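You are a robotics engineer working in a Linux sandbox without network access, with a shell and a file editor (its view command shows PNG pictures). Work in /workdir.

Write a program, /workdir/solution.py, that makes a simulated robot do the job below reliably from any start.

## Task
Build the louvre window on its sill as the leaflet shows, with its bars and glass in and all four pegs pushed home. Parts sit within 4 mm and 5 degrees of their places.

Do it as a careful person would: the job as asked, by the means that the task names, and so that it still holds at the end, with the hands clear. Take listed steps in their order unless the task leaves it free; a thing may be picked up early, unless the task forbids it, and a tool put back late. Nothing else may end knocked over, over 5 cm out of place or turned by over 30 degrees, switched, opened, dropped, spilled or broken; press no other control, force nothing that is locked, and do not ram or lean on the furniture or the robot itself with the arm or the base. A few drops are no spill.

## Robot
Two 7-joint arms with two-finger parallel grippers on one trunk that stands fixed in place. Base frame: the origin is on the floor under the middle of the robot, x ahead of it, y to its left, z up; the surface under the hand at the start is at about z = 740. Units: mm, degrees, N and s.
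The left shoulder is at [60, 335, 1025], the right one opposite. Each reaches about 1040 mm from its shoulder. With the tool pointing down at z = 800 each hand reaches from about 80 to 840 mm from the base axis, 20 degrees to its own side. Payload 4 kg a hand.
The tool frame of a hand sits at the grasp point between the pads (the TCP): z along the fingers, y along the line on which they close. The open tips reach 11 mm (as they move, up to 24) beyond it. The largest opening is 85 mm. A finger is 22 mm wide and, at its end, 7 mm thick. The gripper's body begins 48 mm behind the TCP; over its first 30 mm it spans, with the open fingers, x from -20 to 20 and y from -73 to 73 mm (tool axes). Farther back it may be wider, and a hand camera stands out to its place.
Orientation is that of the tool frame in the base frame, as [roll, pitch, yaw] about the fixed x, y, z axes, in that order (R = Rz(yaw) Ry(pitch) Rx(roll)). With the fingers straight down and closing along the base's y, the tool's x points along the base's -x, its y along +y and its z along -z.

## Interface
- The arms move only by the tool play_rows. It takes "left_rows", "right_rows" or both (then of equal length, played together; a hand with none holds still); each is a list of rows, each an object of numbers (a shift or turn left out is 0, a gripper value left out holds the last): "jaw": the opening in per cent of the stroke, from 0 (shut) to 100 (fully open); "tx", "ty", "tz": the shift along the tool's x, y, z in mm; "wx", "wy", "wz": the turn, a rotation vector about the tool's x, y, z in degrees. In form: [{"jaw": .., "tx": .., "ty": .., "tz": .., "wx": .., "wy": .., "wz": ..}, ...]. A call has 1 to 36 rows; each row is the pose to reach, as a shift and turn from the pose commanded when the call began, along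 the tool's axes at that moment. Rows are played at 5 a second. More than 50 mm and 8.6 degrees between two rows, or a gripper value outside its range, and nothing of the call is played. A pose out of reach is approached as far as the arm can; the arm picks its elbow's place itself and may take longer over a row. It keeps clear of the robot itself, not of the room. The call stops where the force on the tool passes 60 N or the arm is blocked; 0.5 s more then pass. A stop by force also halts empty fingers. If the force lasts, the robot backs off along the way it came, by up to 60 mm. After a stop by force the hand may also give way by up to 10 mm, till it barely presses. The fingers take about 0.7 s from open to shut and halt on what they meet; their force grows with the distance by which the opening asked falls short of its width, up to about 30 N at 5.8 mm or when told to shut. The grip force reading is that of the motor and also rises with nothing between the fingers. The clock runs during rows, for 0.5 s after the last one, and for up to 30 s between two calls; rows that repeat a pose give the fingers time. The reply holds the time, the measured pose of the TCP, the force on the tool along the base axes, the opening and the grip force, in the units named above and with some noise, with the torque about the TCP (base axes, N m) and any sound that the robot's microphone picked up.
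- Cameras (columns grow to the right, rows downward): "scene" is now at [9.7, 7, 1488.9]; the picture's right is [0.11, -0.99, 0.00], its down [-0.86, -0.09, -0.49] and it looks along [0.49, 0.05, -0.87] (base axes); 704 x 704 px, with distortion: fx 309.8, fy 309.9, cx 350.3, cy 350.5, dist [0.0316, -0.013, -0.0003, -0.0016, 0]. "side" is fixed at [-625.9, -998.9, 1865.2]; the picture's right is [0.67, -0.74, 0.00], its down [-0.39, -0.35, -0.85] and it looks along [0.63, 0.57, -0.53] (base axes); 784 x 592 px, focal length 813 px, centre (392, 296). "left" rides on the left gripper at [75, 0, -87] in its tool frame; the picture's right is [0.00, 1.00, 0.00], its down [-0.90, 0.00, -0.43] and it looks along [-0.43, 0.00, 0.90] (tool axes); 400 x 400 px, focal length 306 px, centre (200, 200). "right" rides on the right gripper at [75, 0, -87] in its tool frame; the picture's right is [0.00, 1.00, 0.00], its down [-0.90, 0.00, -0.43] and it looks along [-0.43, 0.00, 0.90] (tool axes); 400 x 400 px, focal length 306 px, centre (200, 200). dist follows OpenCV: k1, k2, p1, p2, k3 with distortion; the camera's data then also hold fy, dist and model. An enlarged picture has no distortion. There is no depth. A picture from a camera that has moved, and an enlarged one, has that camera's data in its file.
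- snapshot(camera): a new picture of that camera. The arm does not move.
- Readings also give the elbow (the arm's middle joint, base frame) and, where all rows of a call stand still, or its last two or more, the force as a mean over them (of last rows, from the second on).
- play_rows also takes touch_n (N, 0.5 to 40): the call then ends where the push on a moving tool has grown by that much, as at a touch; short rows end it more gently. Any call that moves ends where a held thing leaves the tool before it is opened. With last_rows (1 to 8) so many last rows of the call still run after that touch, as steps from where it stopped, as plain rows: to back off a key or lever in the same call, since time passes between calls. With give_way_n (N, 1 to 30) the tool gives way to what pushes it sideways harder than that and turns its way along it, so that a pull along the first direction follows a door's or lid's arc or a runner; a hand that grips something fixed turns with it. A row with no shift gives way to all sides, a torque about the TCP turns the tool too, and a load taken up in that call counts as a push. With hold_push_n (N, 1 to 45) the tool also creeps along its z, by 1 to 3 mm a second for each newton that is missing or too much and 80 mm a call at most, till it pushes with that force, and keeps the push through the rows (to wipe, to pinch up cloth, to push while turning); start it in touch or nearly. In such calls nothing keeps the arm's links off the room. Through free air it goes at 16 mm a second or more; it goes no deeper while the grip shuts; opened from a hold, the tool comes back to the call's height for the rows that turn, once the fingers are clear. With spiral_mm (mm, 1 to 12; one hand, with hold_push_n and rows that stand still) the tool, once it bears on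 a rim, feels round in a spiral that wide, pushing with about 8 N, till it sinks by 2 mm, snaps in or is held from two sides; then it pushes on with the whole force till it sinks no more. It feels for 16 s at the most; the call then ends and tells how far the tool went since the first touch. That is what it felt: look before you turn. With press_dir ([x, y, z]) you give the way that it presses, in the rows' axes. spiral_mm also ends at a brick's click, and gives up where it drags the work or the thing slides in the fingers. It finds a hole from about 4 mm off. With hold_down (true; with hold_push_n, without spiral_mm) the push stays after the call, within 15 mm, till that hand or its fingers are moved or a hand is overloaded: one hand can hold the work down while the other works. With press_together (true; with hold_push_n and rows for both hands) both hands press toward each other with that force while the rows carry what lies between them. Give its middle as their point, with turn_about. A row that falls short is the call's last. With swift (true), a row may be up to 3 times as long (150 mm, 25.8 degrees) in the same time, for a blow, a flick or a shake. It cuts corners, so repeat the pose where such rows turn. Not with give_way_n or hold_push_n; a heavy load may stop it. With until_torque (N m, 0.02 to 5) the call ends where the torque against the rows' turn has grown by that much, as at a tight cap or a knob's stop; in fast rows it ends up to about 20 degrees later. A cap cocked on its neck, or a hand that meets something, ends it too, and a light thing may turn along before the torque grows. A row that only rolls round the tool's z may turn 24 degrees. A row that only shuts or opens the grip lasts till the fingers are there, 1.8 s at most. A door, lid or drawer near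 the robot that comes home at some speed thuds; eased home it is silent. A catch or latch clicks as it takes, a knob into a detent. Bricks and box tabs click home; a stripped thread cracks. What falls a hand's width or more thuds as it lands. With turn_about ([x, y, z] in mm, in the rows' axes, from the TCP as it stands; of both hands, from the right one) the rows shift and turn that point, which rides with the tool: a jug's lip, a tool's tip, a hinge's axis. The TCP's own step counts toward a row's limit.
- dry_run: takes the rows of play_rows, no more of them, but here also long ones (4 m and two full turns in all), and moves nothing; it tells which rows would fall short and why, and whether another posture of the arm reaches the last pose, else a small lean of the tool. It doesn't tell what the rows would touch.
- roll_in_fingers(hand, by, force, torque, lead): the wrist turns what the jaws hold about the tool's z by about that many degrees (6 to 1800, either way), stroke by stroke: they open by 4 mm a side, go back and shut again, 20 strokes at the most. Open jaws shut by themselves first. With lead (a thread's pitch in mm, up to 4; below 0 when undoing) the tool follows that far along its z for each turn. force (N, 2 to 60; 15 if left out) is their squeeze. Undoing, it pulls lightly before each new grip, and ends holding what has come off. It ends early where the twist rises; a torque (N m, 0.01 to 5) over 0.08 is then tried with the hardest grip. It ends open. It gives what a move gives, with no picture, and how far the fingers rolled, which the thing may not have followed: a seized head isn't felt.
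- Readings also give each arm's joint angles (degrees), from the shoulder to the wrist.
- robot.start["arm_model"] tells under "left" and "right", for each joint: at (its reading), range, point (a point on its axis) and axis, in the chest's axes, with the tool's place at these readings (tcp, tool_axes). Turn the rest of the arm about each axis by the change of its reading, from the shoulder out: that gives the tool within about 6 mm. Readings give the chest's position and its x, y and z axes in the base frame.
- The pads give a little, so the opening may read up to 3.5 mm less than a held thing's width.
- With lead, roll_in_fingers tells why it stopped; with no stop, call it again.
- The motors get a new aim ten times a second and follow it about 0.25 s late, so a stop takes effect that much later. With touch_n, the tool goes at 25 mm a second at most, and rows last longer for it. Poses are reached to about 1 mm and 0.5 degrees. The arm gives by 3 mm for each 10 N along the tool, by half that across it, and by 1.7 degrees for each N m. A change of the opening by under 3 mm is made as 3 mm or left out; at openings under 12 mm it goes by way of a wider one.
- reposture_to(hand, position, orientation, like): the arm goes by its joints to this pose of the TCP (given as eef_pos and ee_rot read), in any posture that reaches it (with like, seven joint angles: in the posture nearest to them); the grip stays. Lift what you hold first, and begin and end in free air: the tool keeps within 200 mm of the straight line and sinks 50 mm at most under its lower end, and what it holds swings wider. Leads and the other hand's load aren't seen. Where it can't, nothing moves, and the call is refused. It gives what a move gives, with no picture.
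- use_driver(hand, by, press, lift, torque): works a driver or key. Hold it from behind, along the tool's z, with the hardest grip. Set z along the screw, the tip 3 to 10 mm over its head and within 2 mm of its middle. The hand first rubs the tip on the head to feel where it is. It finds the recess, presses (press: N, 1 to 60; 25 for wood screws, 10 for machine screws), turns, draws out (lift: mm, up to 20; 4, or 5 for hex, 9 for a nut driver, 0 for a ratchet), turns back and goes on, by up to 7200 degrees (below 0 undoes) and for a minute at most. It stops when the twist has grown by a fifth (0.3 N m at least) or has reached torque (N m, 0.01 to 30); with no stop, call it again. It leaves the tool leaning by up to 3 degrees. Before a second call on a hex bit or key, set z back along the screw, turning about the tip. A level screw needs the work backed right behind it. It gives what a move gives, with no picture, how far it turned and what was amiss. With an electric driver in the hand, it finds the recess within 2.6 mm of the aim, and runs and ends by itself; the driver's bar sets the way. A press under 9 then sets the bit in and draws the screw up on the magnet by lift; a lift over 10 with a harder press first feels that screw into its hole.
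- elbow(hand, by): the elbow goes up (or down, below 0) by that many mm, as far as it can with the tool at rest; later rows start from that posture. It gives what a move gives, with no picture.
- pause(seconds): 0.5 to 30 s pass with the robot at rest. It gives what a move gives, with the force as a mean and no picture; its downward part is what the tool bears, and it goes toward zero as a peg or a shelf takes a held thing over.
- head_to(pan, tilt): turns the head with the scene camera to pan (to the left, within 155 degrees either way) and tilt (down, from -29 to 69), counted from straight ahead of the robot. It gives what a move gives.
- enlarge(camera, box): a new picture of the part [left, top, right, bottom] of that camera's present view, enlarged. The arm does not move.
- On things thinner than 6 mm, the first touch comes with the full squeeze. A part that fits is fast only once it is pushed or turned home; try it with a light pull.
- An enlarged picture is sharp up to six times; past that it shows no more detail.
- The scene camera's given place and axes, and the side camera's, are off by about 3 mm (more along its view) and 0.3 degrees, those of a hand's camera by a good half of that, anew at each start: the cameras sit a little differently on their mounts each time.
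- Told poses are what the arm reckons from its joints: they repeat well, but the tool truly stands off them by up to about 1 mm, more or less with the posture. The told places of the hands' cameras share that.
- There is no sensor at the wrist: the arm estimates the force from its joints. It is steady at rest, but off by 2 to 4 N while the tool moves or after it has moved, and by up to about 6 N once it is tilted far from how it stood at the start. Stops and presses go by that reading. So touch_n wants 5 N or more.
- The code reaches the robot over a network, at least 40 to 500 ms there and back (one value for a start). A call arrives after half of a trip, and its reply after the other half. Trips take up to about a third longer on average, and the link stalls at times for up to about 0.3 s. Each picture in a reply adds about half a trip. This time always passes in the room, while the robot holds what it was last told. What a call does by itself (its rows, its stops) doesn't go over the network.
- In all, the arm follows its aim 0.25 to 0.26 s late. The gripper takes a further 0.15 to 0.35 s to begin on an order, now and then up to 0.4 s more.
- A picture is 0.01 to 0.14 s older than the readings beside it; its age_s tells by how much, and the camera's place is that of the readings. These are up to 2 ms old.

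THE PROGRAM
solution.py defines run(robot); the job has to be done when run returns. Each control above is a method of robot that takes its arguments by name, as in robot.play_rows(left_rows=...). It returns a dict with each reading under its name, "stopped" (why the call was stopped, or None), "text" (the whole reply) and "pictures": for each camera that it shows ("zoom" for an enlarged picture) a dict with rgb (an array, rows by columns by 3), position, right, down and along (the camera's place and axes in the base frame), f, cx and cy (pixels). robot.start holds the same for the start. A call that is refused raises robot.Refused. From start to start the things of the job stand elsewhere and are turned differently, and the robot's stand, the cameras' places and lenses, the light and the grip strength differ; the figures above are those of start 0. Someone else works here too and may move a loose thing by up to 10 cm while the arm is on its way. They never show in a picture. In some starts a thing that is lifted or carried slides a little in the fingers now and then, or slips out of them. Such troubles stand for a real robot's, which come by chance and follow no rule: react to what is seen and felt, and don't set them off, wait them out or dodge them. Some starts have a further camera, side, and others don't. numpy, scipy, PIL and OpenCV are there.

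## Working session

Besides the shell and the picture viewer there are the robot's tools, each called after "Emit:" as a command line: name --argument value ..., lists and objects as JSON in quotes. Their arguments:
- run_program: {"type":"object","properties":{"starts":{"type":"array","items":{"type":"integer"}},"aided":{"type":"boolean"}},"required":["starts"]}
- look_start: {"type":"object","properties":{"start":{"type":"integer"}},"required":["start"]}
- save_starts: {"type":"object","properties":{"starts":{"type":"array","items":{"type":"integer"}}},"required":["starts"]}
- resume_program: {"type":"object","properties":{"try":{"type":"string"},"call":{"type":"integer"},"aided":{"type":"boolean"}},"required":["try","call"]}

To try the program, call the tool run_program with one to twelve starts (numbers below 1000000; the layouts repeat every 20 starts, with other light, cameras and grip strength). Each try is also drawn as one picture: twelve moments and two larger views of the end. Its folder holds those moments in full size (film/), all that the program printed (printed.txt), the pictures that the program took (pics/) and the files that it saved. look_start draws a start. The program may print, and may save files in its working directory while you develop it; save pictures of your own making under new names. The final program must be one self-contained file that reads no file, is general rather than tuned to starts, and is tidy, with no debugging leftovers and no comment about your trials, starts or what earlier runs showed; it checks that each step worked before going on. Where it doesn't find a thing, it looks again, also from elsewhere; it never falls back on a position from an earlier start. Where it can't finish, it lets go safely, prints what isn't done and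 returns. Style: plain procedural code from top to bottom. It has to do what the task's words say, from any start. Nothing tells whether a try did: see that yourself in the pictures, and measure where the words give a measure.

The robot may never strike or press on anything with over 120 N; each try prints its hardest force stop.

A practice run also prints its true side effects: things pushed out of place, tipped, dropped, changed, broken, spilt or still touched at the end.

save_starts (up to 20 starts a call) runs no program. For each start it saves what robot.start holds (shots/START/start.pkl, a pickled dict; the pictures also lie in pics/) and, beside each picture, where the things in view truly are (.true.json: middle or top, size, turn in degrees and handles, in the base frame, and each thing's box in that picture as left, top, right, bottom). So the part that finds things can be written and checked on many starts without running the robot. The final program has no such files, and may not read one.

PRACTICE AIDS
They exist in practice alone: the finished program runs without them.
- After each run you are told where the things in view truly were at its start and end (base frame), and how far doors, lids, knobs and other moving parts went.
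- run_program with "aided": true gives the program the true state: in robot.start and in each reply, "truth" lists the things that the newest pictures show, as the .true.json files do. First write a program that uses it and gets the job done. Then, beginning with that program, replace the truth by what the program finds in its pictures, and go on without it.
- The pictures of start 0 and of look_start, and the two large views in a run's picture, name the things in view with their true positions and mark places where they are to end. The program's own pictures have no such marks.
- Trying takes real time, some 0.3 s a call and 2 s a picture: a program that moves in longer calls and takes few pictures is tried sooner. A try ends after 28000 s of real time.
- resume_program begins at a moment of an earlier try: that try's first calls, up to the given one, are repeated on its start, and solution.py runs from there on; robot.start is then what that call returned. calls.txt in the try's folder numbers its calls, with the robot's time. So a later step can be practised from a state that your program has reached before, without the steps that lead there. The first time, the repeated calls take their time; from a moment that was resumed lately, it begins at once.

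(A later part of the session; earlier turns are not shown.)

```bash
cd /workdir; ls; wc -l dev/*; cat build.sh; cat dev/10_head.py dev/30_motion.py
```

```text
__pycache__
bak
bak2
bak3
bak4
bak5
bak6
bak7
bak8
bak9
build.sh
dev
ff.sh
lg.sh
mont.py
mv.py
pics
pr.py
prof.py
rl.sh
runs
shots
sm.sh
solution.py
start0
sub.py
    259 dev/10_head.py
    321 dev/20_vision.py
    251 dev/30_motion.py
    165 dev/40_find.py
    163 dev/50_handle.py
    290 dev/60_steps.py
    363 dev/70_recover.py
     72 dev/80_job.py
     18 dev/90_run.py
     47 dev/base0.py
      5 dev/cases.py
     80 dev/dbg.py
     11 dev/fuse.py
      4 dev/hook1.py
     10 dev/hook2.py
     50 dev/ik.py
      7 dev/lay.py
     74 dev/off.py
      0 dev/old1
     27 dev/t1.py
     22 dev/t10.py
     14 dev/t11.py
     30 dev/t12.py
     51 dev/t13.py
     12 dev/t14.py
     16 dev/t15.py
     15 dev/t16.py
     47 dev/t2.py
     23 dev/t20.py
     34 dev/t21.py
     11 dev/t22.py
     21 dev/t23.py
     29 dev/t24.py
     12 dev/t25.py
     18 dev/t26.py
     30 dev/t27.py
     16 dev/t28.py
     37 dev/t3.py
      7 dev/t30.py
     10 dev/t31.py
     26 dev/t32.py
     10 dev/t33.py
     12 dev/t34.py
      7 dev/t35.py
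     11 dev/t36.py
     11 dev/t37.py
     18 dev/t4.py
     10 dev/t5.py
     30 dev/t6.py
     13 dev/t7.py
      8 dev/t8.py
     16 dev/t9.py
     65 dev/tools.py
     13 dev/up.py
      5 dev/v.py
   2927 total
#!/bin/bash
# build.sh [pickle-to-resume-from] [extra file] -> dev solution ; build.sh final -> tidy solution
cd /workdir
if [ "$1" = final ]; then cat dev/[1-9]0_*.py | grep -v '#D$' | sed 's/#F //' > solution.py
else (cat dev/[1-9]0_*.py dev/dbg.py; echo "RESUME='$1'"; [ -n "$2" ] && cat $2) > solution.py; fi
python -m py_compile solution.py && wc -l solution.py && python -m pyflakes solution.py 2>/dev/null
"""Builds the louvre window: bars, jambs, sill pegs, glass blades, head rail, head pegs.

Every part has an outline model that is fitted to the edges in the pictures: where it
lies, again in the fingers just before it goes in, and once more where it ends.
Poses are 4 x 4 matrices in the base frame, in mm. The sill's frame has its origin in the
middle of its top, x away from the robot, y along the sill and z up.
"""
import itertools

import cv2
import numpy as np
from scipy.spatial.transform import Rotation

TABLE = 740.0
CLEAR = 1090.0                      # an empty hand at this height passes over everything
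UP = np.array([0.0, 0.0, 1.0])
HANDS = ("left", "right")
SIDE = {"left": 1, "right": -1}
SHOULDER = {"left": np.array([60.0, 335.0, 1025.0]), "right": np.array([60.0, -335.0, 1025.0])}
PARKED = [-50.0, 21.0, -61.0, 66.0, 19.0, 103.0, 144.0]     # the joints of an arm with its elbow out
WRIST = 309.5                       # from the grasp point back to the wrist

FRAME_X = -33.0                     # the plane of the jambs and the head rail, on the sill
JAMB_Y = 139.0
BAR_X, BAR_PITCH = -13.0, 44.0
BAR_LENGTH, BAR_DEPTH = 254.0, 30.0
BAR_TOP = np.array([0.0, 0.0, BAR_LENGTH, 1.0])
BAR_SWAY = 6.0                      # how far the top of a bar can lean, for the play in its hole
JAMB_HEIGHT, TENON = 210.0, 29.0
CLIP_LEAN, CLIP_PITCH, CLIP_DEPTH = 30.0, 66.0, 63.5
PEG_HEAD, PEG_SHAFT, PEG_ROOM = 16.0, 50.0, 105.0
ROLLS = (0, -10, 10, -19, 19, -27, 27)  # how far the hand may be rolled about a peg

# Slack: how far a thing may be off, along and about its own axes (mm, degrees).
ON_TABLE = (10, 10, 0, 0, 0, 5)
IN_FINGERS = (4, 1.5, 5, 0.7, 3, 0.7)
LENS = (1, 1, 1, 0.1, 0.1, 0.1)
# Where a part is looked for in the fingers: how far it has slid down, and with what slack.
SLIDES = [(0, (10, 3, 20, 1, 5, 1)), (25, (12, 3, 15, 1, 8, 1)), (0, (25, 3, 25, 2, 15, 2)),
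          (20, (12, 4, 15, 12, 12, 2)), (0, (20, 3, 25, 1, 45, 1))]
# The ways in which each kind of part may stand in its seat: how far out to the front, and with what play.
IN_SEAT = {"bar": [(0, (0, 0, 0, 1.8, 1.8, 0))],
           "jamb": [(0, (1, 1, 1.5, 1, 1, 1)), (0, (1, 1, 14, 1, 1, 1))],
           "peg": [(0, (4, 1.5, 1, 0, 0, 4))] + [(out, (4, 2.5, 1, 0, 0, 10)) for out in range(42, 0, -7)],
           "glass blade": [(0, (4, 3, 0, 0, 2, 1))],
           "head rail": [(0, (5, 4, 2, 0.5, 1, 1)), (0, (5, 4, 16, 3.5, 2, 1))]}

GAMMA = 1.8
# Colours, as log(red / green) and log(blue / green) beyond those of the table.
TINT = {"wood": (0.7, -0.22), "beech": (0.35, -0.09), "glass": (0.1, 0.19), "pane": (0.0, 0.15), "iron": (0.26, 0.08)}

job = {}                            # the robot, its last readings, its cameras and the parts


class Trouble(Exception):
    """A step that did not work, and may be tried again."""


class Lost(Exception):
    """A part that cannot be got back."""


# ---------------------------------------------------------------- geometry

def shift(x=0.0, y=0.0, z=0.0):
    pose = np.eye(4)
    pose[:3, 3] = x, y, z
    return pose


def turn(axis, degrees):
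    pose = np.eye(4)
    pose[:3, :3] = Rotation.from_euler(axis, degrees, degrees=True).as_matrix()
    return pose


def from_twist(twist):
    """The pose for a shift (mm) and a rotation vector (degrees)."""
    pose = shift(*twist[:3])
    pose[:3, :3] = Rotation.from_rotvec(twist[3:], degrees=True).as_matrix()
    return pose


def between(start, end):
    """The shift and rotation vector that lead from start to end, in the axes of start."""
    step = inverse(start) @ end
    return np.r_[step[:3, 3], Rotation.from_matrix(step[:3, :3]).as_rotvec(degrees=True)]


def inverse(pose):
    return np.linalg.inv(pose)


def apply(pose, points):
    return np.asarray(points, float) @ pose[:3, :3].T + pose[:3, 3]


def norm(vector):
    return np.linalg.norm(vector, axis=-1)


def yaw_of(pose):
    return np.degrees(np.arctan2(pose[1, 0], pose[0, 0]))


def level(pose):
    """The pose with its place and heading, stood upright."""
    return shift(*pose[:3, 3]) @ turn("z", yaw_of(pose))


def pointing(lean=0.0, spin=0.0):
    """A tool that points down, spun about its axis, its fingers leaning ahead."""
    return turn("y", -lean) @ turn("z", spin) @ turn("y", 180)


# ---------------------------------------------------------------- models of the parts
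# A model has solid boxes that hide what lies behind them, sharp edges (points with
# their directions), round pieces whose outline depends on the view, and spots of colour.

def box(low, high, pose=np.eye(4)):
    low, high = np.array(low, float), np.array(high, float)
    return pose @ shift(*(low + high) / 2), np.abs(high - low) / 2


def box_corners(solid):
    return apply(solid[0], list(itertools.product((-1, 1), repeat=3)) * solid[1])


def line(a, b, step=3.0):
    a, b = np.array(a, float), np.array(b, float)
    count = max(1, int(norm(b - a) / step))
    points = a + np.outer((np.arange(count) + 0.5) / count, b - a)
    return np.hstack([points, np.tile((b - a) / norm(b - a), (count, 1))])


def box_edges(solid, step=3.0):
    pose, half = solid
    edges = []
    for axis in range(3):
        for a, b in ((1, 1), (1, -1), (-1, 1), (-1, -1)):
            ends = np.roll([[-1, a, b], [1, a, b]], axis, axis=1) * half
            edges.append(line(*apply(pose, ends), step))
    return np.vstack(edges)


def rectangle(pose, half_x, half_y, step=2.0):
    corners = apply(pose, [(-half_x, -half_y, 0), (half_x, -half_y, 0), (half_x, half_y, 0), (-half_x, half_y, 0)])
    return np.vstack([line(corners[i - 1], corners[i], step) for i in range(4)])


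def ring(pose, radius, count=20):
    angle = np.arange(count) * 2 * np.pi / count
    cos, sin, zero = np.cos(angle), np.sin(angle), np.zeros(count)
    return np.hstack([apply(pose, radius * np.c_[cos, sin, zero]), np.c_[-sin, cos, zero] @ pose[:3, :3].T])


def turned_piece(pose, profile):
    """Points on a round piece; profile lists (z, radius)."""
    return np.vstack([ring(pose @ shift(z=z), radius, 32)[:, :3] for z, radius in profile])


def model(solids, edges=(), rounds=(), spots=(), tint=None):
    return {"solids": solids, "edges": np.vstack([np.zeros((0, 6)), *edges]), "rounds": rounds,
            "spots": np.vstack([np.zeros((0, 6)), *spots])[:, :3], "tint": tint}


def beam_model(depth, length, height, middle, mortise, bar_radius, peg_z):
    """The sill or the head rail; the origin is in the middle of its top."""
    solid = box((-depth / 2, -length / 2, -height), (depth / 2, length / 2, 0))
    edges = [box_edges(solid, 5.0)] + [ring(shift(-depth / 2, y, peg_z) @ turn("y", 90), 4.5, 32) for y in (-JAMB_Y, JAMB_Y)]
    for z in (0, -height):
        edges += [rectangle(shift(middle, y, z), mortise[0] / 2, mortise[1] / 2) for y in (-JAMB_Y, JAMB_Y)]
        edges += [ring(shift(middle + BAR_X - FRAME_X, k * BAR_PITCH, z), bar_radius, 14) for k in range(-2, 3)]
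    spots = [rectangle(np.eye(4), depth / 2 - 5, length / 2 - 8, 25.0)]
    return model([solid], edges, spots=spots, tint="wood")


def clip_frame(index):
    """A clip's floor in the jamb's frame: z runs out of its mouth, x across it."""
    return shift(6.8, 0, 7.2 + CLIP_PITCH * index) @ turn("y", -CLIP_LEAN)


def jamb_model(side):
    """The left (side 1) or right (-1) jamb; the origin is in the middle of its lower shoulder."""
    top = JAMB_HEIGHT + TENON
    solids = [box((-29, -14, 0), (29, 14, JAMB_HEIGHT)),
              box((-9, -14, JAMB_HEIGHT), (9, 14, top - 4)), box((-9, -14, 4 - TENON), (9, 14, 0))]
    solids += [box((-6.4, -14 * side, -3), (6.4, -27.4 * side, CLIP_DEPTH), clip_frame(k)) for k in range(3)]
    edges = [box_edges(solid, step) for solid, step in zip(solids, (4, 2, 2, 5, 5, 5))]
    edges += [rectangle(shift(z=z), 6, 11) for z in (top, -TENON)]
    edges += [ring(shift(-9, 0, z) @ turn("y", 90), 5.0) for z in (JAMB_HEIGHT + 15, -15)]
    spots = [line((-24, 8 * side, 10), (-24, 8 * side, JAMB_HEIGHT - 10), 15), line((0, 0, JAMB_HEIGHT), (0, 0, top - 4))]
    return model(solids, edges, spots=spots, tint="wood")


def bar_model():
    """The origin is at the foot."""
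    profile = [(0, 2), (5, 5), (BAR_LENGTH - 5, 5), (BAR_LENGTH, 2)]
    return model([box((-3.5, -3.5, 3), (3.5, 3.5, BAR_LENGTH - 3))], rounds=[turned_piece(np.eye(4), profile)], tint="iron")


def peg_model():
    """The origin is under the head; x runs along the shaft."""
    head = turned_piece(turn("y", 90), [(-PEG_HEAD, 6.2), (0.5 - PEG_HEAD, 7.2), (1.5 - PEG_HEAD, 7.7), (-1, 7.7), (0, 7)])
    shaft = turned_piece(turn("y", 90), [(0, 4.1), (PEG_SHAFT - 6, 4.1), (PEG_SHAFT, 2.5)])
    solids = [box((-PEG_HEAD, -5.4, -5.4), (0, 5.4, 5.4)), box((0, -2.9, -2.9), (PEG_SHAFT - 4, 2.9, 2.9))]
    return model(solids, rounds=[head, shaft], spots=[line((-PEG_HEAD, 0, 0), (-4, 0, 0))], tint="beech")


def blade_model():
    """The origin is in the middle of the lower edge; y runs along the blade."""
    solid = box((-2.5, -123, 0), (2.5, 123, 76))
    edges = [rectangle(shift(z=76), 2.5, 123, 4.0)]
    edges += [rectangle(shift(0, y, 38) @ turn("x", 90), 2.5, 38) for y in (-123, 123)]
    edges += [line((-2.5, y, 76), (2.5, y, 76), 0.6) for y in (-123, 123)]
    return model([solid], edges, spots=[line((0, -122, 76), (0, 122, 76), 6)], tint="glass")


def block_model(length, width, height):
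    """A beech holder; the origin is in the middle of its top."""
    solid = box((-length / 2, -width / 2, -height), (length / 2, width / 2, 0))
    spots = [rectangle(np.eye(4), length / 2 - 6, width / 2 - 6, 15.0)]
    return model([solid], [box_edges(solid)], spots=spots, tint="beech")


def fingers_model():
    """The edges of the wide open finger tips that the hand's camera sees, in the tool's frame."""
    lines = [((x, y, -24), (x, y, 6)) for x, y in ((-11, 42.5), (11, 43.9), (11, 49))]
    lines += [((x, y, z), (x, y + 4, z)) for x, y, z in ((-11, 42.5, -26.5), (11, 45, -26.5), (11, 45, 7.3))]
    lines.append(((-7, 42.5, 11), (7, 42.5, 11)))
    return model([box((-20, -73, -78), (20, 73, -48))], [line(*np.multiply(ends, (1, side, 1)), 1.0) for ends in lines for side in (-1, 1)])


# For each kind of part: the hand that fits it, that tool's pose in the part's frame, and the width gripped.
GRIPS = {"bar": ("right", shift(z=BAR_LENGTH - 12) @ pointing(22), 10),
         "jamb": ("left", shift(z=JAMB_HEIGHT + 7) @ pointing(18), 28),
         "peg": ("right", shift(-19, 0, 12) @ pointing(14), 15),
         "glass blade": ("left", shift(z=64) @ pointing(0, 90), 5),
         "head rail": ("left", shift(z=-6) @ turn("x", -12) @ pointing(0, 90), 58)}


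def new_part(name, shape, pose, holder=None):
    """A thing of the job. One that has a holder goes where that goes, and is given in its frame."""
    part = {"name": name, "model": shape, "holder": holder, "pose": holder["pose"] @ pose if holder else pose,
            "home": False, "astray": False}
    job["parts"].append(part)
    return part


def contents(holder):
    return [part for part in job["parts"] if part["holder"] is holder]


def relocate(thing, pose, apart=()):
    """Notes a thing's new pose, and with it those of what it holds, but for the parts listed."""
    for part in contents(thing):
        if not any(part is other for other in apart):
            part["pose"] = pose @ inverse(thing["pose"]) @ part["pose"]
    thing["pose"] = pose

# ---------------------------------------------------------------- motion

def tool_pose(hand):
    pose = shift(*job["last"][hand + "_eef_pos"])
    pose[:3, :3] = Rotation.from_euler("xyz", job["last"][hand + "_ee_rot"], degrees=True).as_matrix()
    return pose


def finger_reach(opening):
    """How far the finger tips lie beyond the grasp point."""
    return 24 - 57 * (1 - np.sqrt(1 - (opening / 114 - 0.1) ** 2))


def call(control, **arguments):
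    """Works a control of the robot, and makes sure that the hands still hold their parts."""
    reply = getattr(job["robot"], control)(**arguments)
    job["last"] = {**job["last"], **reply}
    for hand in HANDS:
        relocate(job[hand], tool_pose(hand))
        for part in contents(job[hand]):
            if reply[hand + "_width"] < job[hand]["width"] - 3:
                part.update(holder=None, astray=True)
                set_jaws(hand, job[hand]["width"] + 12)
                raise Trouble("the %s slipped out of the fingers" % part["name"])
    return reply


def path(start, poses, stride):
    """Even steps along straight legs through the poses, with a rest at each corner."""
    steps = []
    for pose in poses:
        twist = between(start, pose)
        count = int(np.ceil(max(norm(twist[:3]) / stride, norm(twist[3:]) / 7.5)))
        steps += [start @ from_twist(twist * (i + 1) / count) for i in range(count)] + [pose]
        start = pose
    return steps


def as_row(start, end):
    return dict(zip(("tx", "ty", "tz", "wx", "wy", "wz"), map(float, between(start, end))))


def play(hand, start, steps, opening=None, **options):
    """Plays the steps as rows. Tells whether they ran to their end."""
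    while steps:
        batch, steps = steps[:36], steps[36:]
        rows = [as_row(start, step) for step in batch]
        if opening is not None:
            rows = [{**row, "jaw": float(min(opening / 0.85, 100))} for row in rows]
        reply = call("play_rows", **{hand + "_rows": rows}, **options)
        if reply["stopped"]:
            call("pause", seconds=0.5)
        if reply["stopped"] or "out of reach" in reply["text"]:
            return False
        start = batch[-1]
    return True


def follow(hand, steps, opening=None):
    """Plays the steps through free air, going on past one that lies a little out of reach. Tells whether it got there."""
    for _ in range(4):
        steps = path(tool_pose(hand), steps[:1], 45.0)[:-2] + steps
        done = play(hand, tool_pose(hand), steps, opening)
        misses = np.array([norm(between(step, tool_pose(hand))) for step in steps])
        job[hand]["trail"] += steps[:misses.argmin() + 1]
        if misses[-1] > 5: note("SHORT", hand, fmt(between(steps[-1], tool_pose(hand))), job["last"][hand + "_joint angles"], DBG["reply"]["text"].count("out of reach"))  #D
        if done or misses.min() > 45 or "out of reach" not in job["last"]["text"]:
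            return done
        steps = steps[misses.argmin() + 2:] or steps[-1:]
    return False


def move(hand, *poses, stride=40.0, opening=None):
    """Moves the tool through free air, by way of the poses."""
    if max(strain(hand, pose) for pose in poses) > 12: note("STRAIN", hand, fmt([strain(hand, pose) for pose in poses]))  #D
    follow(hand, path(tool_pose(hand), poses, stride), opening)
    if norm(between(poses[-1], tool_pose(hand))) > 15:
        raise Trouble("the %s arm did not get where it was sent" % hand)


def settle(hand, goal, point=(0, 0, 0)):
    """Moves the tool to the goal nearby, and a point that rides with it exactly so."""
    move(hand, goal, stride=10.0)
    for _ in range(2):
        miss = apply(goal, point) - apply(tool_pose(hand), point)
        if norm(miss) > 0.6:
            move(hand, shift(*miss) @ tool_pose(hand))


def feel(hand, goal, force, stride=2.0):
    """Moves the tool until it meets something. Tells whether it reached the goal first."""
    return play(hand, tool_pose(hand), path(tool_pose(hand), [goal], stride), touch_n=force)


def wiggle(hand, way, radius):
    """Moves the tool in small circles while it presses lightly along the way."""
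    start = tool_pose(hand)
    way = way @ start[:3, :3]
    axes = Rotation.align_vectors([way], [UP])[0].as_matrix()
    circles = [(min(i, 24 - i, 3) / 3 * radius, i * np.pi / 6) for i in range(1, 25)]
    steps = [start @ shift(*axes @ (r * np.cos(angle), r * np.sin(angle), 0)) for r, angle in circles]
    play(hand, start, steps, hold_push_n=6, press_dir=way.tolist())


def press(way, distance, force):
    """Presses the right hand along the way, with that force at most, to about distance mm ahead.

    Gives how much farther than that it went, or nan if it met no resistance there.
    The left hand bears the push. The arms give under it, so after each step they are driven back
    toward their lines, and in the end they are eased off together. What sticks is rocked from side to side.
    """
    def readings(name):
        return np.array([job["last"][hand + name] for hand in HANDS])

    def drive(steps, shares, rocking=0.0):
        aims[:] += steps
        shifts = np.multiply.outer(shares, steps)
        shifts[:, 1] += rocking
        rows = {hand + "_rows": [as_row(tools[i], shift(*step) @ tools[i]) for step in shifts[:, i]] for i, hand in enumerate(HANDS)}
        return not call("play_rows", **rows)["stopped"]

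    tools, origins, unloaded = [tool_pose(hand) for hand in HANDS], readings("_eef_pos"), readings("_force")
    phase = np.arange(1, 13) * np.pi / 6
    figure = 5 * np.outer(np.sin(phase), np.cross(UP, way)) + 3 * np.outer(np.sin(2 * phase), UP)
    aims, before = np.zeros((2, 3)), 0.0
    for _ in range(50):
        gone, load = readings("_eef_pos") - origins, readings("_force") - unloaded
        depth = (gone[1] - gone[0]) @ way
        note("press", fmt(gone), fmt(aims - gone), fmt(load), job["last"]["left_ee_rot"], job["last"]["right_ee_rot"])  #D
        lag, push = (aims - gone)[1] @ way, -load[1] @ way
        if norm(load).max() > force * (1 if depth < distance else 0.75) or depth > distance + 8:
            break
        if norm(aims - gone).max() > 36 or lag > 2 * norm(load[1]) + 6:
            break
        across = 0.15 * load - 0.5 * gone
        along = [-1.5 * gone[0] @ way, 2.2 + np.clip(depth - before, 0, 2)]
        stuck = depth < min(before + 0.7, distance - 1.5) and norm(load[1]) > 20
        before = depth
        if not drive(across + np.outer(along - across @ way, way), *((np.ones(12), figure) if stuck else ([0.7, 1],))):
            return np.nan
    drive(readings("_eef_pos") - origins - aims, np.r_[1:9, 8] / 8)
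    note("eased", "%.1f of %.1f lag %.1f push %.1f" % (depth, distance, lag, push), fmt(readings("_eef_pos") - origins), fmt(readings("_force") - unloaded), job["last"]["right_joint angles"])  #D
    return depth - distance if lag > 2 and push > 3 else np.nan


def set_jaws(hand, opening):
    """Opens or shuts the fingers to that many mm, and gives their opening."""
    call("play_rows", **{hand + "_rows": [{"jaw": float(min(opening / 0.85, 100))}] * 2})
    return job["last"][hand + "_width"]


def raised(pose, by):
    return shift(z=by) @ pose


def backed(tool, by):
    """The tool's pose, drawn back upward in the plane between its fingers."""
    way = UP - tool[:3, 1] * tool[2, 1]
    return shift(*way * by / norm(way)) @ tool


def strain(hand, pose):
    """How far the arm would be stretched or folded beyond its easy reach."""
    reach = norm(apply(pose, (0, 0, -WRIST)) - SHOULDER[hand])
    return max(255 - reach, reach - 680, 0)


def laden(hand):
    return any(part["name"] != "peg" for part in contents(job[hand]))


def free_hands(y):
    """The hands that hold nothing, the one on that side of the table first."""
    return [hand for hand in (HANDS if y > 0 else HANDS[::-1]) if not contents(job[hand])]


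def aloft(hand, pose, height):
    """The tool's pose, raised to that height. Unless it bears a large part, it is tipped as its reach requires."""
    pose = raised(pose, max(height - pose[2, 3], 0))
    if laden(hand):
        return pose
    tipped = [pose @ turn("y", angle) for angle in (0, 15, -15, 30, -30)]
    tipped += [shift(*pose[:3, 3]) @ turn("y", -angle) @ shift(*-pose[:3, 3]) @ pose for angle in (10, 20, 30)]
    tipped += [pose @ turn("y", angle) for angle in (45, -45)]
    return min(tipped, key=lambda tool: strain(hand, tool) + 999 * (tool[2, 2] > -0.45))


def wrist_turn(hand, tools, near=20.0):
    """About how far the last joint is turned at each pose of the tool, and the tool's spin that goes with that."""
    x, y, _ = (tools[..., :3, 3] - SHOULDER[hand]).T
    heading = np.degrees(np.arctan2(y, x))
    spin = np.degrees(np.arctan2(-tools[..., 1, 0] - tools[..., 0, 1], tools[..., 1, 1] - tools[..., 0, 0]))
    joint = (PARKED[6] - SIDE[hand] * (spin - heading) - near + 180) % 360 - 180 + near
    return joint, heading + SIDE[hand] * (PARKED[6] - joint)


def turning(hand, start, end):
    """Poses from start to end, which turn the hand the way round that its last joint can go."""
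    spins = wrist_turn(hand, start, 10 + job["last"][hand + "_joint angles"][6] / 3.5)[1], wrist_turn(hand, end)[1]
    ends = [np.r_[between(np.eye(4), pose @ inverse(pointing(0, spin))), spin] for pose, spin in zip((start, end), spins)]
    return [from_twist(step[:6]) @ pointing(0, step[6]) for step in np.linspace(*ends, 2 + int(np.ptp(spins) / 120))]


def route(hand, goal, height=CLEAR):
    """The poses that lead up and over everything on the table, to above the goal."""
    return turning(hand, aloft(hand, tool_pose(hand), height), aloft(hand, goal, height))


def travel(hand, goal, opening=None, height=CLEAR):
    twist = between(tool_pose(hand), goal)
    near = norm(tool_pose(hand)[:2, 3] - goal[:2, 3]) < 15 and norm(twist[3:]) < 10
    move(hand, *([] if near else route(hand, goal, height)), goal, opening=opening)


def can_follow(hand, poses):
    rows = [as_row(tool_pose(hand), pose) for pose in poses]
    text = job["robot"].dry_run(**{hand + "_rows": rows})["text"]
    if "short" in text: note("DRY", hand, len(rows), text[:300].replace("\n", " "))  #D
    return "short" not in text


def descend(hand, goal):
    """Comes down the last of the way to the goal, feeling for what may be in between."""
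    if not feel(hand, goal, 10, stride=5.0):
        raise Trouble("something is in the way of the %s hand" % hand)


def parking(hand):
    return shift(450, 410 * SIDE[hand], 1180) @ pointing(0, 30 * SIDE[hand])


def park():
    """Puts the hands that bear no large part out of the way, their elbows out of the head's view."""
    for hand, side in SIDE.items():
        if laden(hand):
            continue
        goal = parking(hand)
        try:
            if norm(between(tool_pose(hand), goal)) > 10:
                travel(hand, goal)
        except Trouble:
            if tool_pose(hand)[2, 3] < CLEAR + 40:
                raise
        if np.abs(np.subtract(job["last"][hand + "_joint angles"], PARKED)).max() > 35:
            note("reposture", hand, job["last"][hand + "_joint angles"], job["last"][hand + "_elbow"])  #D
            try:
                call("reposture_to", hand=hand, position=goal[:3, 3].tolist(), orientation=[180.0, 0.0, side * -150.0], like=PARKED)
            except job["robot"].Refused as refusal:
                print("The %s arm keeps its posture: %s" % (hand, refusal))
            note("    ->", job["last"][hand + "_joint angles"], job["last"][hand + "_elbow"], pp(tool_pose(hand)))  #Dwc: dev/old1: Is a directory
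```

```bash
cd /workdir; cat dev/60_steps.py
```

```text
# ---------------------------------------------------------------- bars, jambs and glass

def bar_seat(hole):
    """A bar's place on the sill, turned so that the right hand reaches it at ease."""
    seat = shift(BAR_X, hole * BAR_PITCH, -BAR_DEPTH)
    heading = np.degrees(np.arctan2(*(apply(job["sill"]["pose"], seat[:3, 3]) - SHOULDER["right"])[1::-1]))
    return seat @ turn("z", (heading - yaw_of(job["sill"]["pose"])) / 2 - 10)


def lean_back(bar):
    """Leans a bar that the right hand has in its hole away from the robot, where it stays. Upright, it would not."""
    foot = job["sill"]["pose"] @ shift(*bar["seat"][:3, 3])
    goal = foot @ turn("y", np.degrees(BAR_SWAY / BAR_LENGTH)) @ inverse(foot) @ seat_of(bar)
    step = (goal - bar["pose"])[:2] @ BAR_TOP
    settle("right", shift(*step) @ tool_pose("right"))
    call("play_rows", right_rows=[{"jaw": 13.5 / 0.85}] * 4)


def put_bar(bar):
    hand = "right"
    pick(bar, opening=30, hover=60, lift=72, about=turn("z", yaw_of(bar["seat"]) * (bar["holder"] is job["rack"])))
    move(hand, tool_for(hand, raised(seat_of(bar), BAR_DEPTH + 39)))
    insert(hand, [job["sill"]], seat_of(bar), (0, 0, BAR_DEPTH), (0, 0, 0), 9, gap=39)
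    lean_back(bar)
    let_go(hand, 30, 45)


def put_jamb(jamb):
    """From the stand, a jamb is carried low over the sill, in front of the bars."""
    hand, sill = "left", job["sill"]
    pick(jamb, opening=55, hover=60, lift=56)
    check_sill()
    (x, y, _), place = apply(inverse(sill["pose"]), jamb["pose"][:3, 3]), jamb["seat"][:2, 3]
    way = [(x, y - 50), (-57, JAMB_Y)] if y > 190 else [(-125, y)]
    way += [(way[-1][0], place[1]), place]
    move(hand, *[tool_for(hand, sill["pose"] @ shift(x, y, TENON + 26)) for x, y in way], stride=14.0)
    insert(hand, [sill], seat_of(jamb), (0, 0, TENON), (0, 0, -TENON), 12, gap=26)
    let_go(hand, 55)


def put_blade(blade):
    """The lowest blade is measured before the next clip up, where the arm hides neither of its ends."""
    hand, seat = "left", seat_of(blade)
    higher = CLIP_PITCH * (blade["seat"][2, 3] < CLIP_PITCH)
    pick(blade, opening=24, hover=170, lift=90)
    approach(hand, tool_for(hand, raised(seat, higher) @ shift(z=125)), height=1110)
    insert(hand, [job["sill"], *job["jambs"]], seat, (0, 0, CLIP_DEPTH + 8), (0, 0, 0), 8, gap=28, higher=higher)
    let_go(hand, 16, 70)


# ---------------------------------------------------------------- the head rail

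def bar_leans():
    """How far the top of each bar is off its hole, as seen from the head and, across that, from the right hand."""
    sill, views = job["sill"], view_window()
    for y in (-150, -60):
        travel("right", shift(*apply(sill["pose"], (-50, y, 315))) @ turn("z", 45) @ pointing(15), opening=85)
        views.append(look("right"))
    for bar in job["bars"]:
        bar["pose"] = seat_of(bar)
        measure(views, bar, (0, 0, 0, 1.8, 1.8, 0), (0.3, 0.3, 0.3, 1.2, 1.2, 0))
    draw(views, job["bars"] + [sill])  #D
    return np.array([(inverse(sill["pose"]) @ bar["pose"] - bar["seat"])[:2] @ BAR_TOP for bar in job["bars"]])


def gather_bars():
    """Makes the bars all lean alike, so that the holes of the head rail can meet them. Gives how far their tops are off."""
    hand = "right"
    for _ in range(8):
        leans = bar_leans()
        note("LEANS", *map(fmt, leans))  #D
        middle = (leans.min(0) + leans.max(0)) / 2
        if norm(leans - middle).max() < 2:
            return middle
        for bar, lean in zip(job["bars"], leans):
            if norm(lean - (BAR_SWAY + 0.5, 0)) > 1.5:
                grip = shift(*(bar["pose"] - seat_of(bar))[:3] @ BAR_TOP) @ seat_of(bar) @ shift(-5, 0, BAR_LENGTH + 4) @ pointing(22)
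                travel(hand, backed(grip, 30), 24, height=1045)
                settle(hand, grip)
                set_jaws(hand, 0)
                lean_back(bar)
                set_jaws(hand, 24)
                move(hand, backed(tool_pose(hand), 30), stride=15.0)
    raise Trouble("the bars do not stand in line")


def pick_rail():
    pick(job["rail"], opening=74, hover=150, lift=45)


def set_rail_aside():
    """Lays the head rail on the empty stand of the jambs. From the table it is carried low, round the window."""
    hand, rail, stand = "left", job["rail"], job["stand"]
    low = not rail["holder"]
    height = 870 if low else 1100
    if rail["holder"] is job[hand]:
        travel(hand, parking(hand))
    find(stand)
    pick_rail()
    if low:
        ahead, along = job["sill"]["pose"][:3, :2].T
        start = aloft(hand, tool_pose(hand), height)
        move(hand, start, shift(*along * (along @ (stand["pose"] - rail["pose"])[:3, 3]) - 20 * ahead) @ start, stride=25.0)
    travel(hand, tool_for(hand, shift(*apply(stand["pose"], (0, 0, 32 + 20))) @ turn("z", -90)), height=height)
    put_down(hand)
    find_rail()


def clear_rail():
    """Moves the head rail if it lies in the way of the sill's pegs."""
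    rail = job["rail"]
    for _ in range(3):
        if not rail["holder"]:
            find_rail()
            x, y, _ = apply(inverse(job["sill"]["pose"]), corners(rail)).T
            if x.max() < -62 - PEG_ROOM or y.mean() > 220 or rail["pose"][2, 3] > TABLE + 50:
                return
        set_rail_aside()
    raise Trouble("the head rail lies in the way of the pegs")


def put_rail(rail):
    hand, sill = "left", job["sill"]
    if rail["holder"]:
        set_rail_aside()
    lean = gather_bars()
    find_rail()
    pick_rail()
    seat = seat_of(rail)
    approach(hand, tool_for(hand, raised(seat, TENON + 25)), height=1100)
    insert(hand, [sill, *job["jambs"]], raised(seat, 22), (0, 0, TENON - 22), (0, 0, -32), 8, gap=25, short=0)
    # The jambs have as much play as the bars, so the rail can go to meet those while it is on the tenons.
    over_bars = seat @ shift(*0.85 * lean)
    settle(hand, tool_for(hand, raised(over_bars, 18)))
    if not slide_in(hand, over_bars, -UP, 8, short=4):
        draw_out(hand, 45 * UP)
        raise Trouble("the head rail rests on a bar")
    move(hand, shift(*(seat - over_bars)[:2, 3], 1) @ tool_pose(hand), stride=2.0)
    slide_in(hand, seat, -UP, 8, short=4)
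    let_go(hand, 85, 40)


# ---------------------------------------------------------------- pegs

def peg_grip(roll=0):
    return turn("x", roll) @ GRIPS["peg"][1]


def gap_to_rack(points):
    pose, half = solids_of(job["rack"])[0]
    return (np.abs(apply(inverse(pose), points)) - half)[:, :2].max(1).min()


def next_peg(y):
    """An end peg of the block for the hole on that side, with the roll of the grip, away from the other pegs, that the arm needs."""
    pegs = contents(job["block"])
    if not pegs: return job["pegs"][0]  #D
    find(job["rack"])
    find(job["block"])

    def cost(choice):
        peg, roll = choice
        fingers = apply(peg["pose"] @ peg_grip(roll), list(itertools.product((-11, 11), (-21, 21), (-5, 24))))
        drawn = peg["pose"] @ shift(-PEG_SHAFT - 6) @ peg_grip(roll)
        return strain("right", drawn) + 20 * max(-gap_to_rack(fingers), 0) + abs(roll - 19 * (y > 0)) / 100
    peg, roll = min([(pegs[0 if roll >= 0 else -1], roll) for roll in ROLLS], key=cost)
    peg.update(roll=roll, slack=True)
    return peg


def room_for_pegs(pegs):
    """The least shift of the peg block that lets the fingers draw each peg out past the bar rack."""
    sweep = [(x, y, 0) for x in range(-88, 1, 4) for y in (-21, 0, 21)]
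    points = np.vstack([corners(job["block"])] + [apply(peg["pose"], sweep) for peg in pegs])
    steps = sorted(((x, y, 0) for x in range(-44, 45, 2) for y in range(-44, 1, 2)), key=np.linalg.norm)
    return next((step for step in steps if gap_to_rack(points + step) > 1), (0, 0, 0))


def fetch_peg(peg):
    """Draws a peg out of the block."""
    hand, block = "right", job["block"]
    pick(peg, opening=22, hover=100, lift=0, about=turn("x", peg["roll"]))
    aside = shift(*room_for_pegs([peg] + contents(block)))
    note("aside", fmt(aside[:3, 3]), "roll", peg["roll"])  #D
    relocate(block, aside @ block["pose"])
    move(hand, aside @ tool_pose(hand), tool_for(hand, aside @ peg["pose"] @ shift(-PEG_SHAFT - 6)), stride=6.0)
    job[hand]["trail"] = [tool_pose(hand)]


def rolled(hand, axis, tool, liked=0):
    """The turn about a peg's axis that lets the arm reach a tool pose, which is given in the peg's frame."""
    return turn("x", min(ROLLS, key=lambda roll: strain(hand, axis @ turn("x", roll) @ tool) + abs(roll - liked) / 100))


def back_beam(peg):
    """Sets the shut left fingers against the back of the beam, in line with the peg."""
    seat = seat_of(peg)
    tool = shift(11.5 - 2 * peg["seat"][0, 3], 0, -3) @ pointing(0, 90) @ shift(z=-24)
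    goal = seat @ rolled("left", seat, tool, -19 if peg["seat"][1, 3] > 0 else 0) @ tool
    behind = shift(*7 * seat[:3, 0]) @ goal
    approach("left", raised(behind, 30), opening=0)
    descend("left", behind)
    feel("left", goal, 6, stride=1.0)
    note("backed", fmt(apply(inverse(seat) @ tool_pose("left"), (0, 0, 24)) + (2 * peg["seat"][0, 3], 0, 0)), fmt(job["last"]["left_force"]), job["last"]["left_joint angles"], job["last"]["left_elbow"])  #D


def hands_off(peg):
    """Takes both hands away along the peg's axis, the right one upward as well."""
    way = seat_of(peg)[:3, 0]
    move("left", shift(*8 * way) @ tool_pose("left"), stride=5.0)
    move("right", shift(*-12 * way) @ tool_pose("right"), shift(*40 * UP - 40 * way) @ tool_pose("right"), stride=10.0)


def peg_rolls(peg):
    """The rolls of the hand to try at a peg's hole: a quarter turn round the one it was taken with, as far as there is room."""
    low, high = (-18, 75) if peg["beam"] is job["rail"] else (-18, 50) if peg["seat"][1, 3] > 0 else (-45, 30)
    easy = [roll for roll in range(low, high + 1) if strain("right", seat_of(peg) @ shift(-36) @ peg_grip(roll)) < 25] or [30]
    first = (easy[0] + easy[-1]) / 2 - 45
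    return np.clip(first + (peg["roll"] + np.array([0, 15, -15, 30, -30, 45]) - first) % 90, easy[0], easy[-1])


def bring_peg(peg, roll):
    """Brings a peg to its hole, and sets its tip in."""
    hand, seat = "right", seat_of(peg)
    start = seat @ turn("x", roll) @ shift(8 - PEG_SHAFT)
    goal = tool_for(hand, start @ shift(-28))
    beside = tool_for(hand, seat @ shift(-70, -230 - peg["seat"][1, 3], 50))
    travel(hand, beside, height=max(tool_pose(hand)[2, 3], beside[2, 3]))
    check_sill()
    move(hand, raised(goal, 50 if peg["beam"] is job["sill"] else 0), goal)
    back_beam(peg)
    insert(hand, [peg["beam"]], start, (-8, 0, 0), (PEG_SHAFT, 0, 0), 8, gap=20, short=3.5)


def wedge_peg(peg, rolls):
    """Presses the held peg a little way into its hole. Tells whether it bites.

    One that goes in slack would not stay, so it is drawn back to the mouth and tried at the other rolls.
    """
    hand, seat = "right", seat_of(peg)
    mouth = seat @ shift(3 - PEG_SHAFT)
    for roll in (*rolls, None, None):
        if np.isfinite(press(seat[:3, 0], 0, 18)):
            return True
        if roll is not None:
            move(hand, shift(*(mouth - peg["pose"])[:3, 3]) @ tool_pose(hand), stride=3.0)
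            settle(hand, tool_for(hand, mouth @ turn("x", roll)), apply(inverse(tool_pose(hand)) @ peg["pose"], (PEG_SHAFT, 0, 0)))
            note("rolled", roll, fmt(between(seat, peg["pose"])), fmt(job["last"]["right_force"]), job["last"]["right_joint angles"])  #D
    return False


def start_peg(peg):
    """Takes a peg from the block, or where it lies slack in its hole, and wedges it as far as the grip bears."""
    rolls = peg_rolls(peg)
    if peg["holder"] is job["block"]:
        fetch_peg(peg)
    peg.update(slack=True, loose=True, roll=19)
    if peg["holder"] is job["sill"]:
        pick(peg, opening=22, hover=100, lift=0, about=turn("x", peg["roll"]))
        back_beam(peg)
    else:
        bring_peg(peg, rolls[0])
    peg["slack"] = not wedge_peg(peg, rolls[1:])
    peg.update(holder=None, astray=True)
    set_jaws("right", 24)


def push_peg(peg):
    """Pushes a peg home with the edge of the shut right fingertips, held so that the wrist bears little of it."""
    hand, seat = "right", seat_of(peg)
    proud = -between(seat, peg["pose"])[0]
    lean, low = (20, 4) if peg["beam"] is job["sill"] else (55, 1)
    tool = shift(-proud - PEG_HEAD - 14, 0, -low) @ pointing(lean) @ shift(11, 0, -24)
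    ready = seat @ rolled(hand, seat, tool, 19 if peg["seat"][1, 3] > 0 else 0) @ tool
    approach(hand, raised(ready, 35), opening=0)
    back_beam(peg)
    descend(hand, ready)
    settle(hand, shift(*8 * seat[:3, 0]) @ ready)
    peg["loose"] = not -3 < press(seat[:3, 0], proud + 6, 44) < 7


def put_peg(peg):
    if peg["beam"] is job["sill"]:
        clear_rail()
    if peg["holder"] is job["sill"] and not peg["slack"]:
        push_peg(peg)
    else:
        start_peg(peg)
    hands_off(peg)
```

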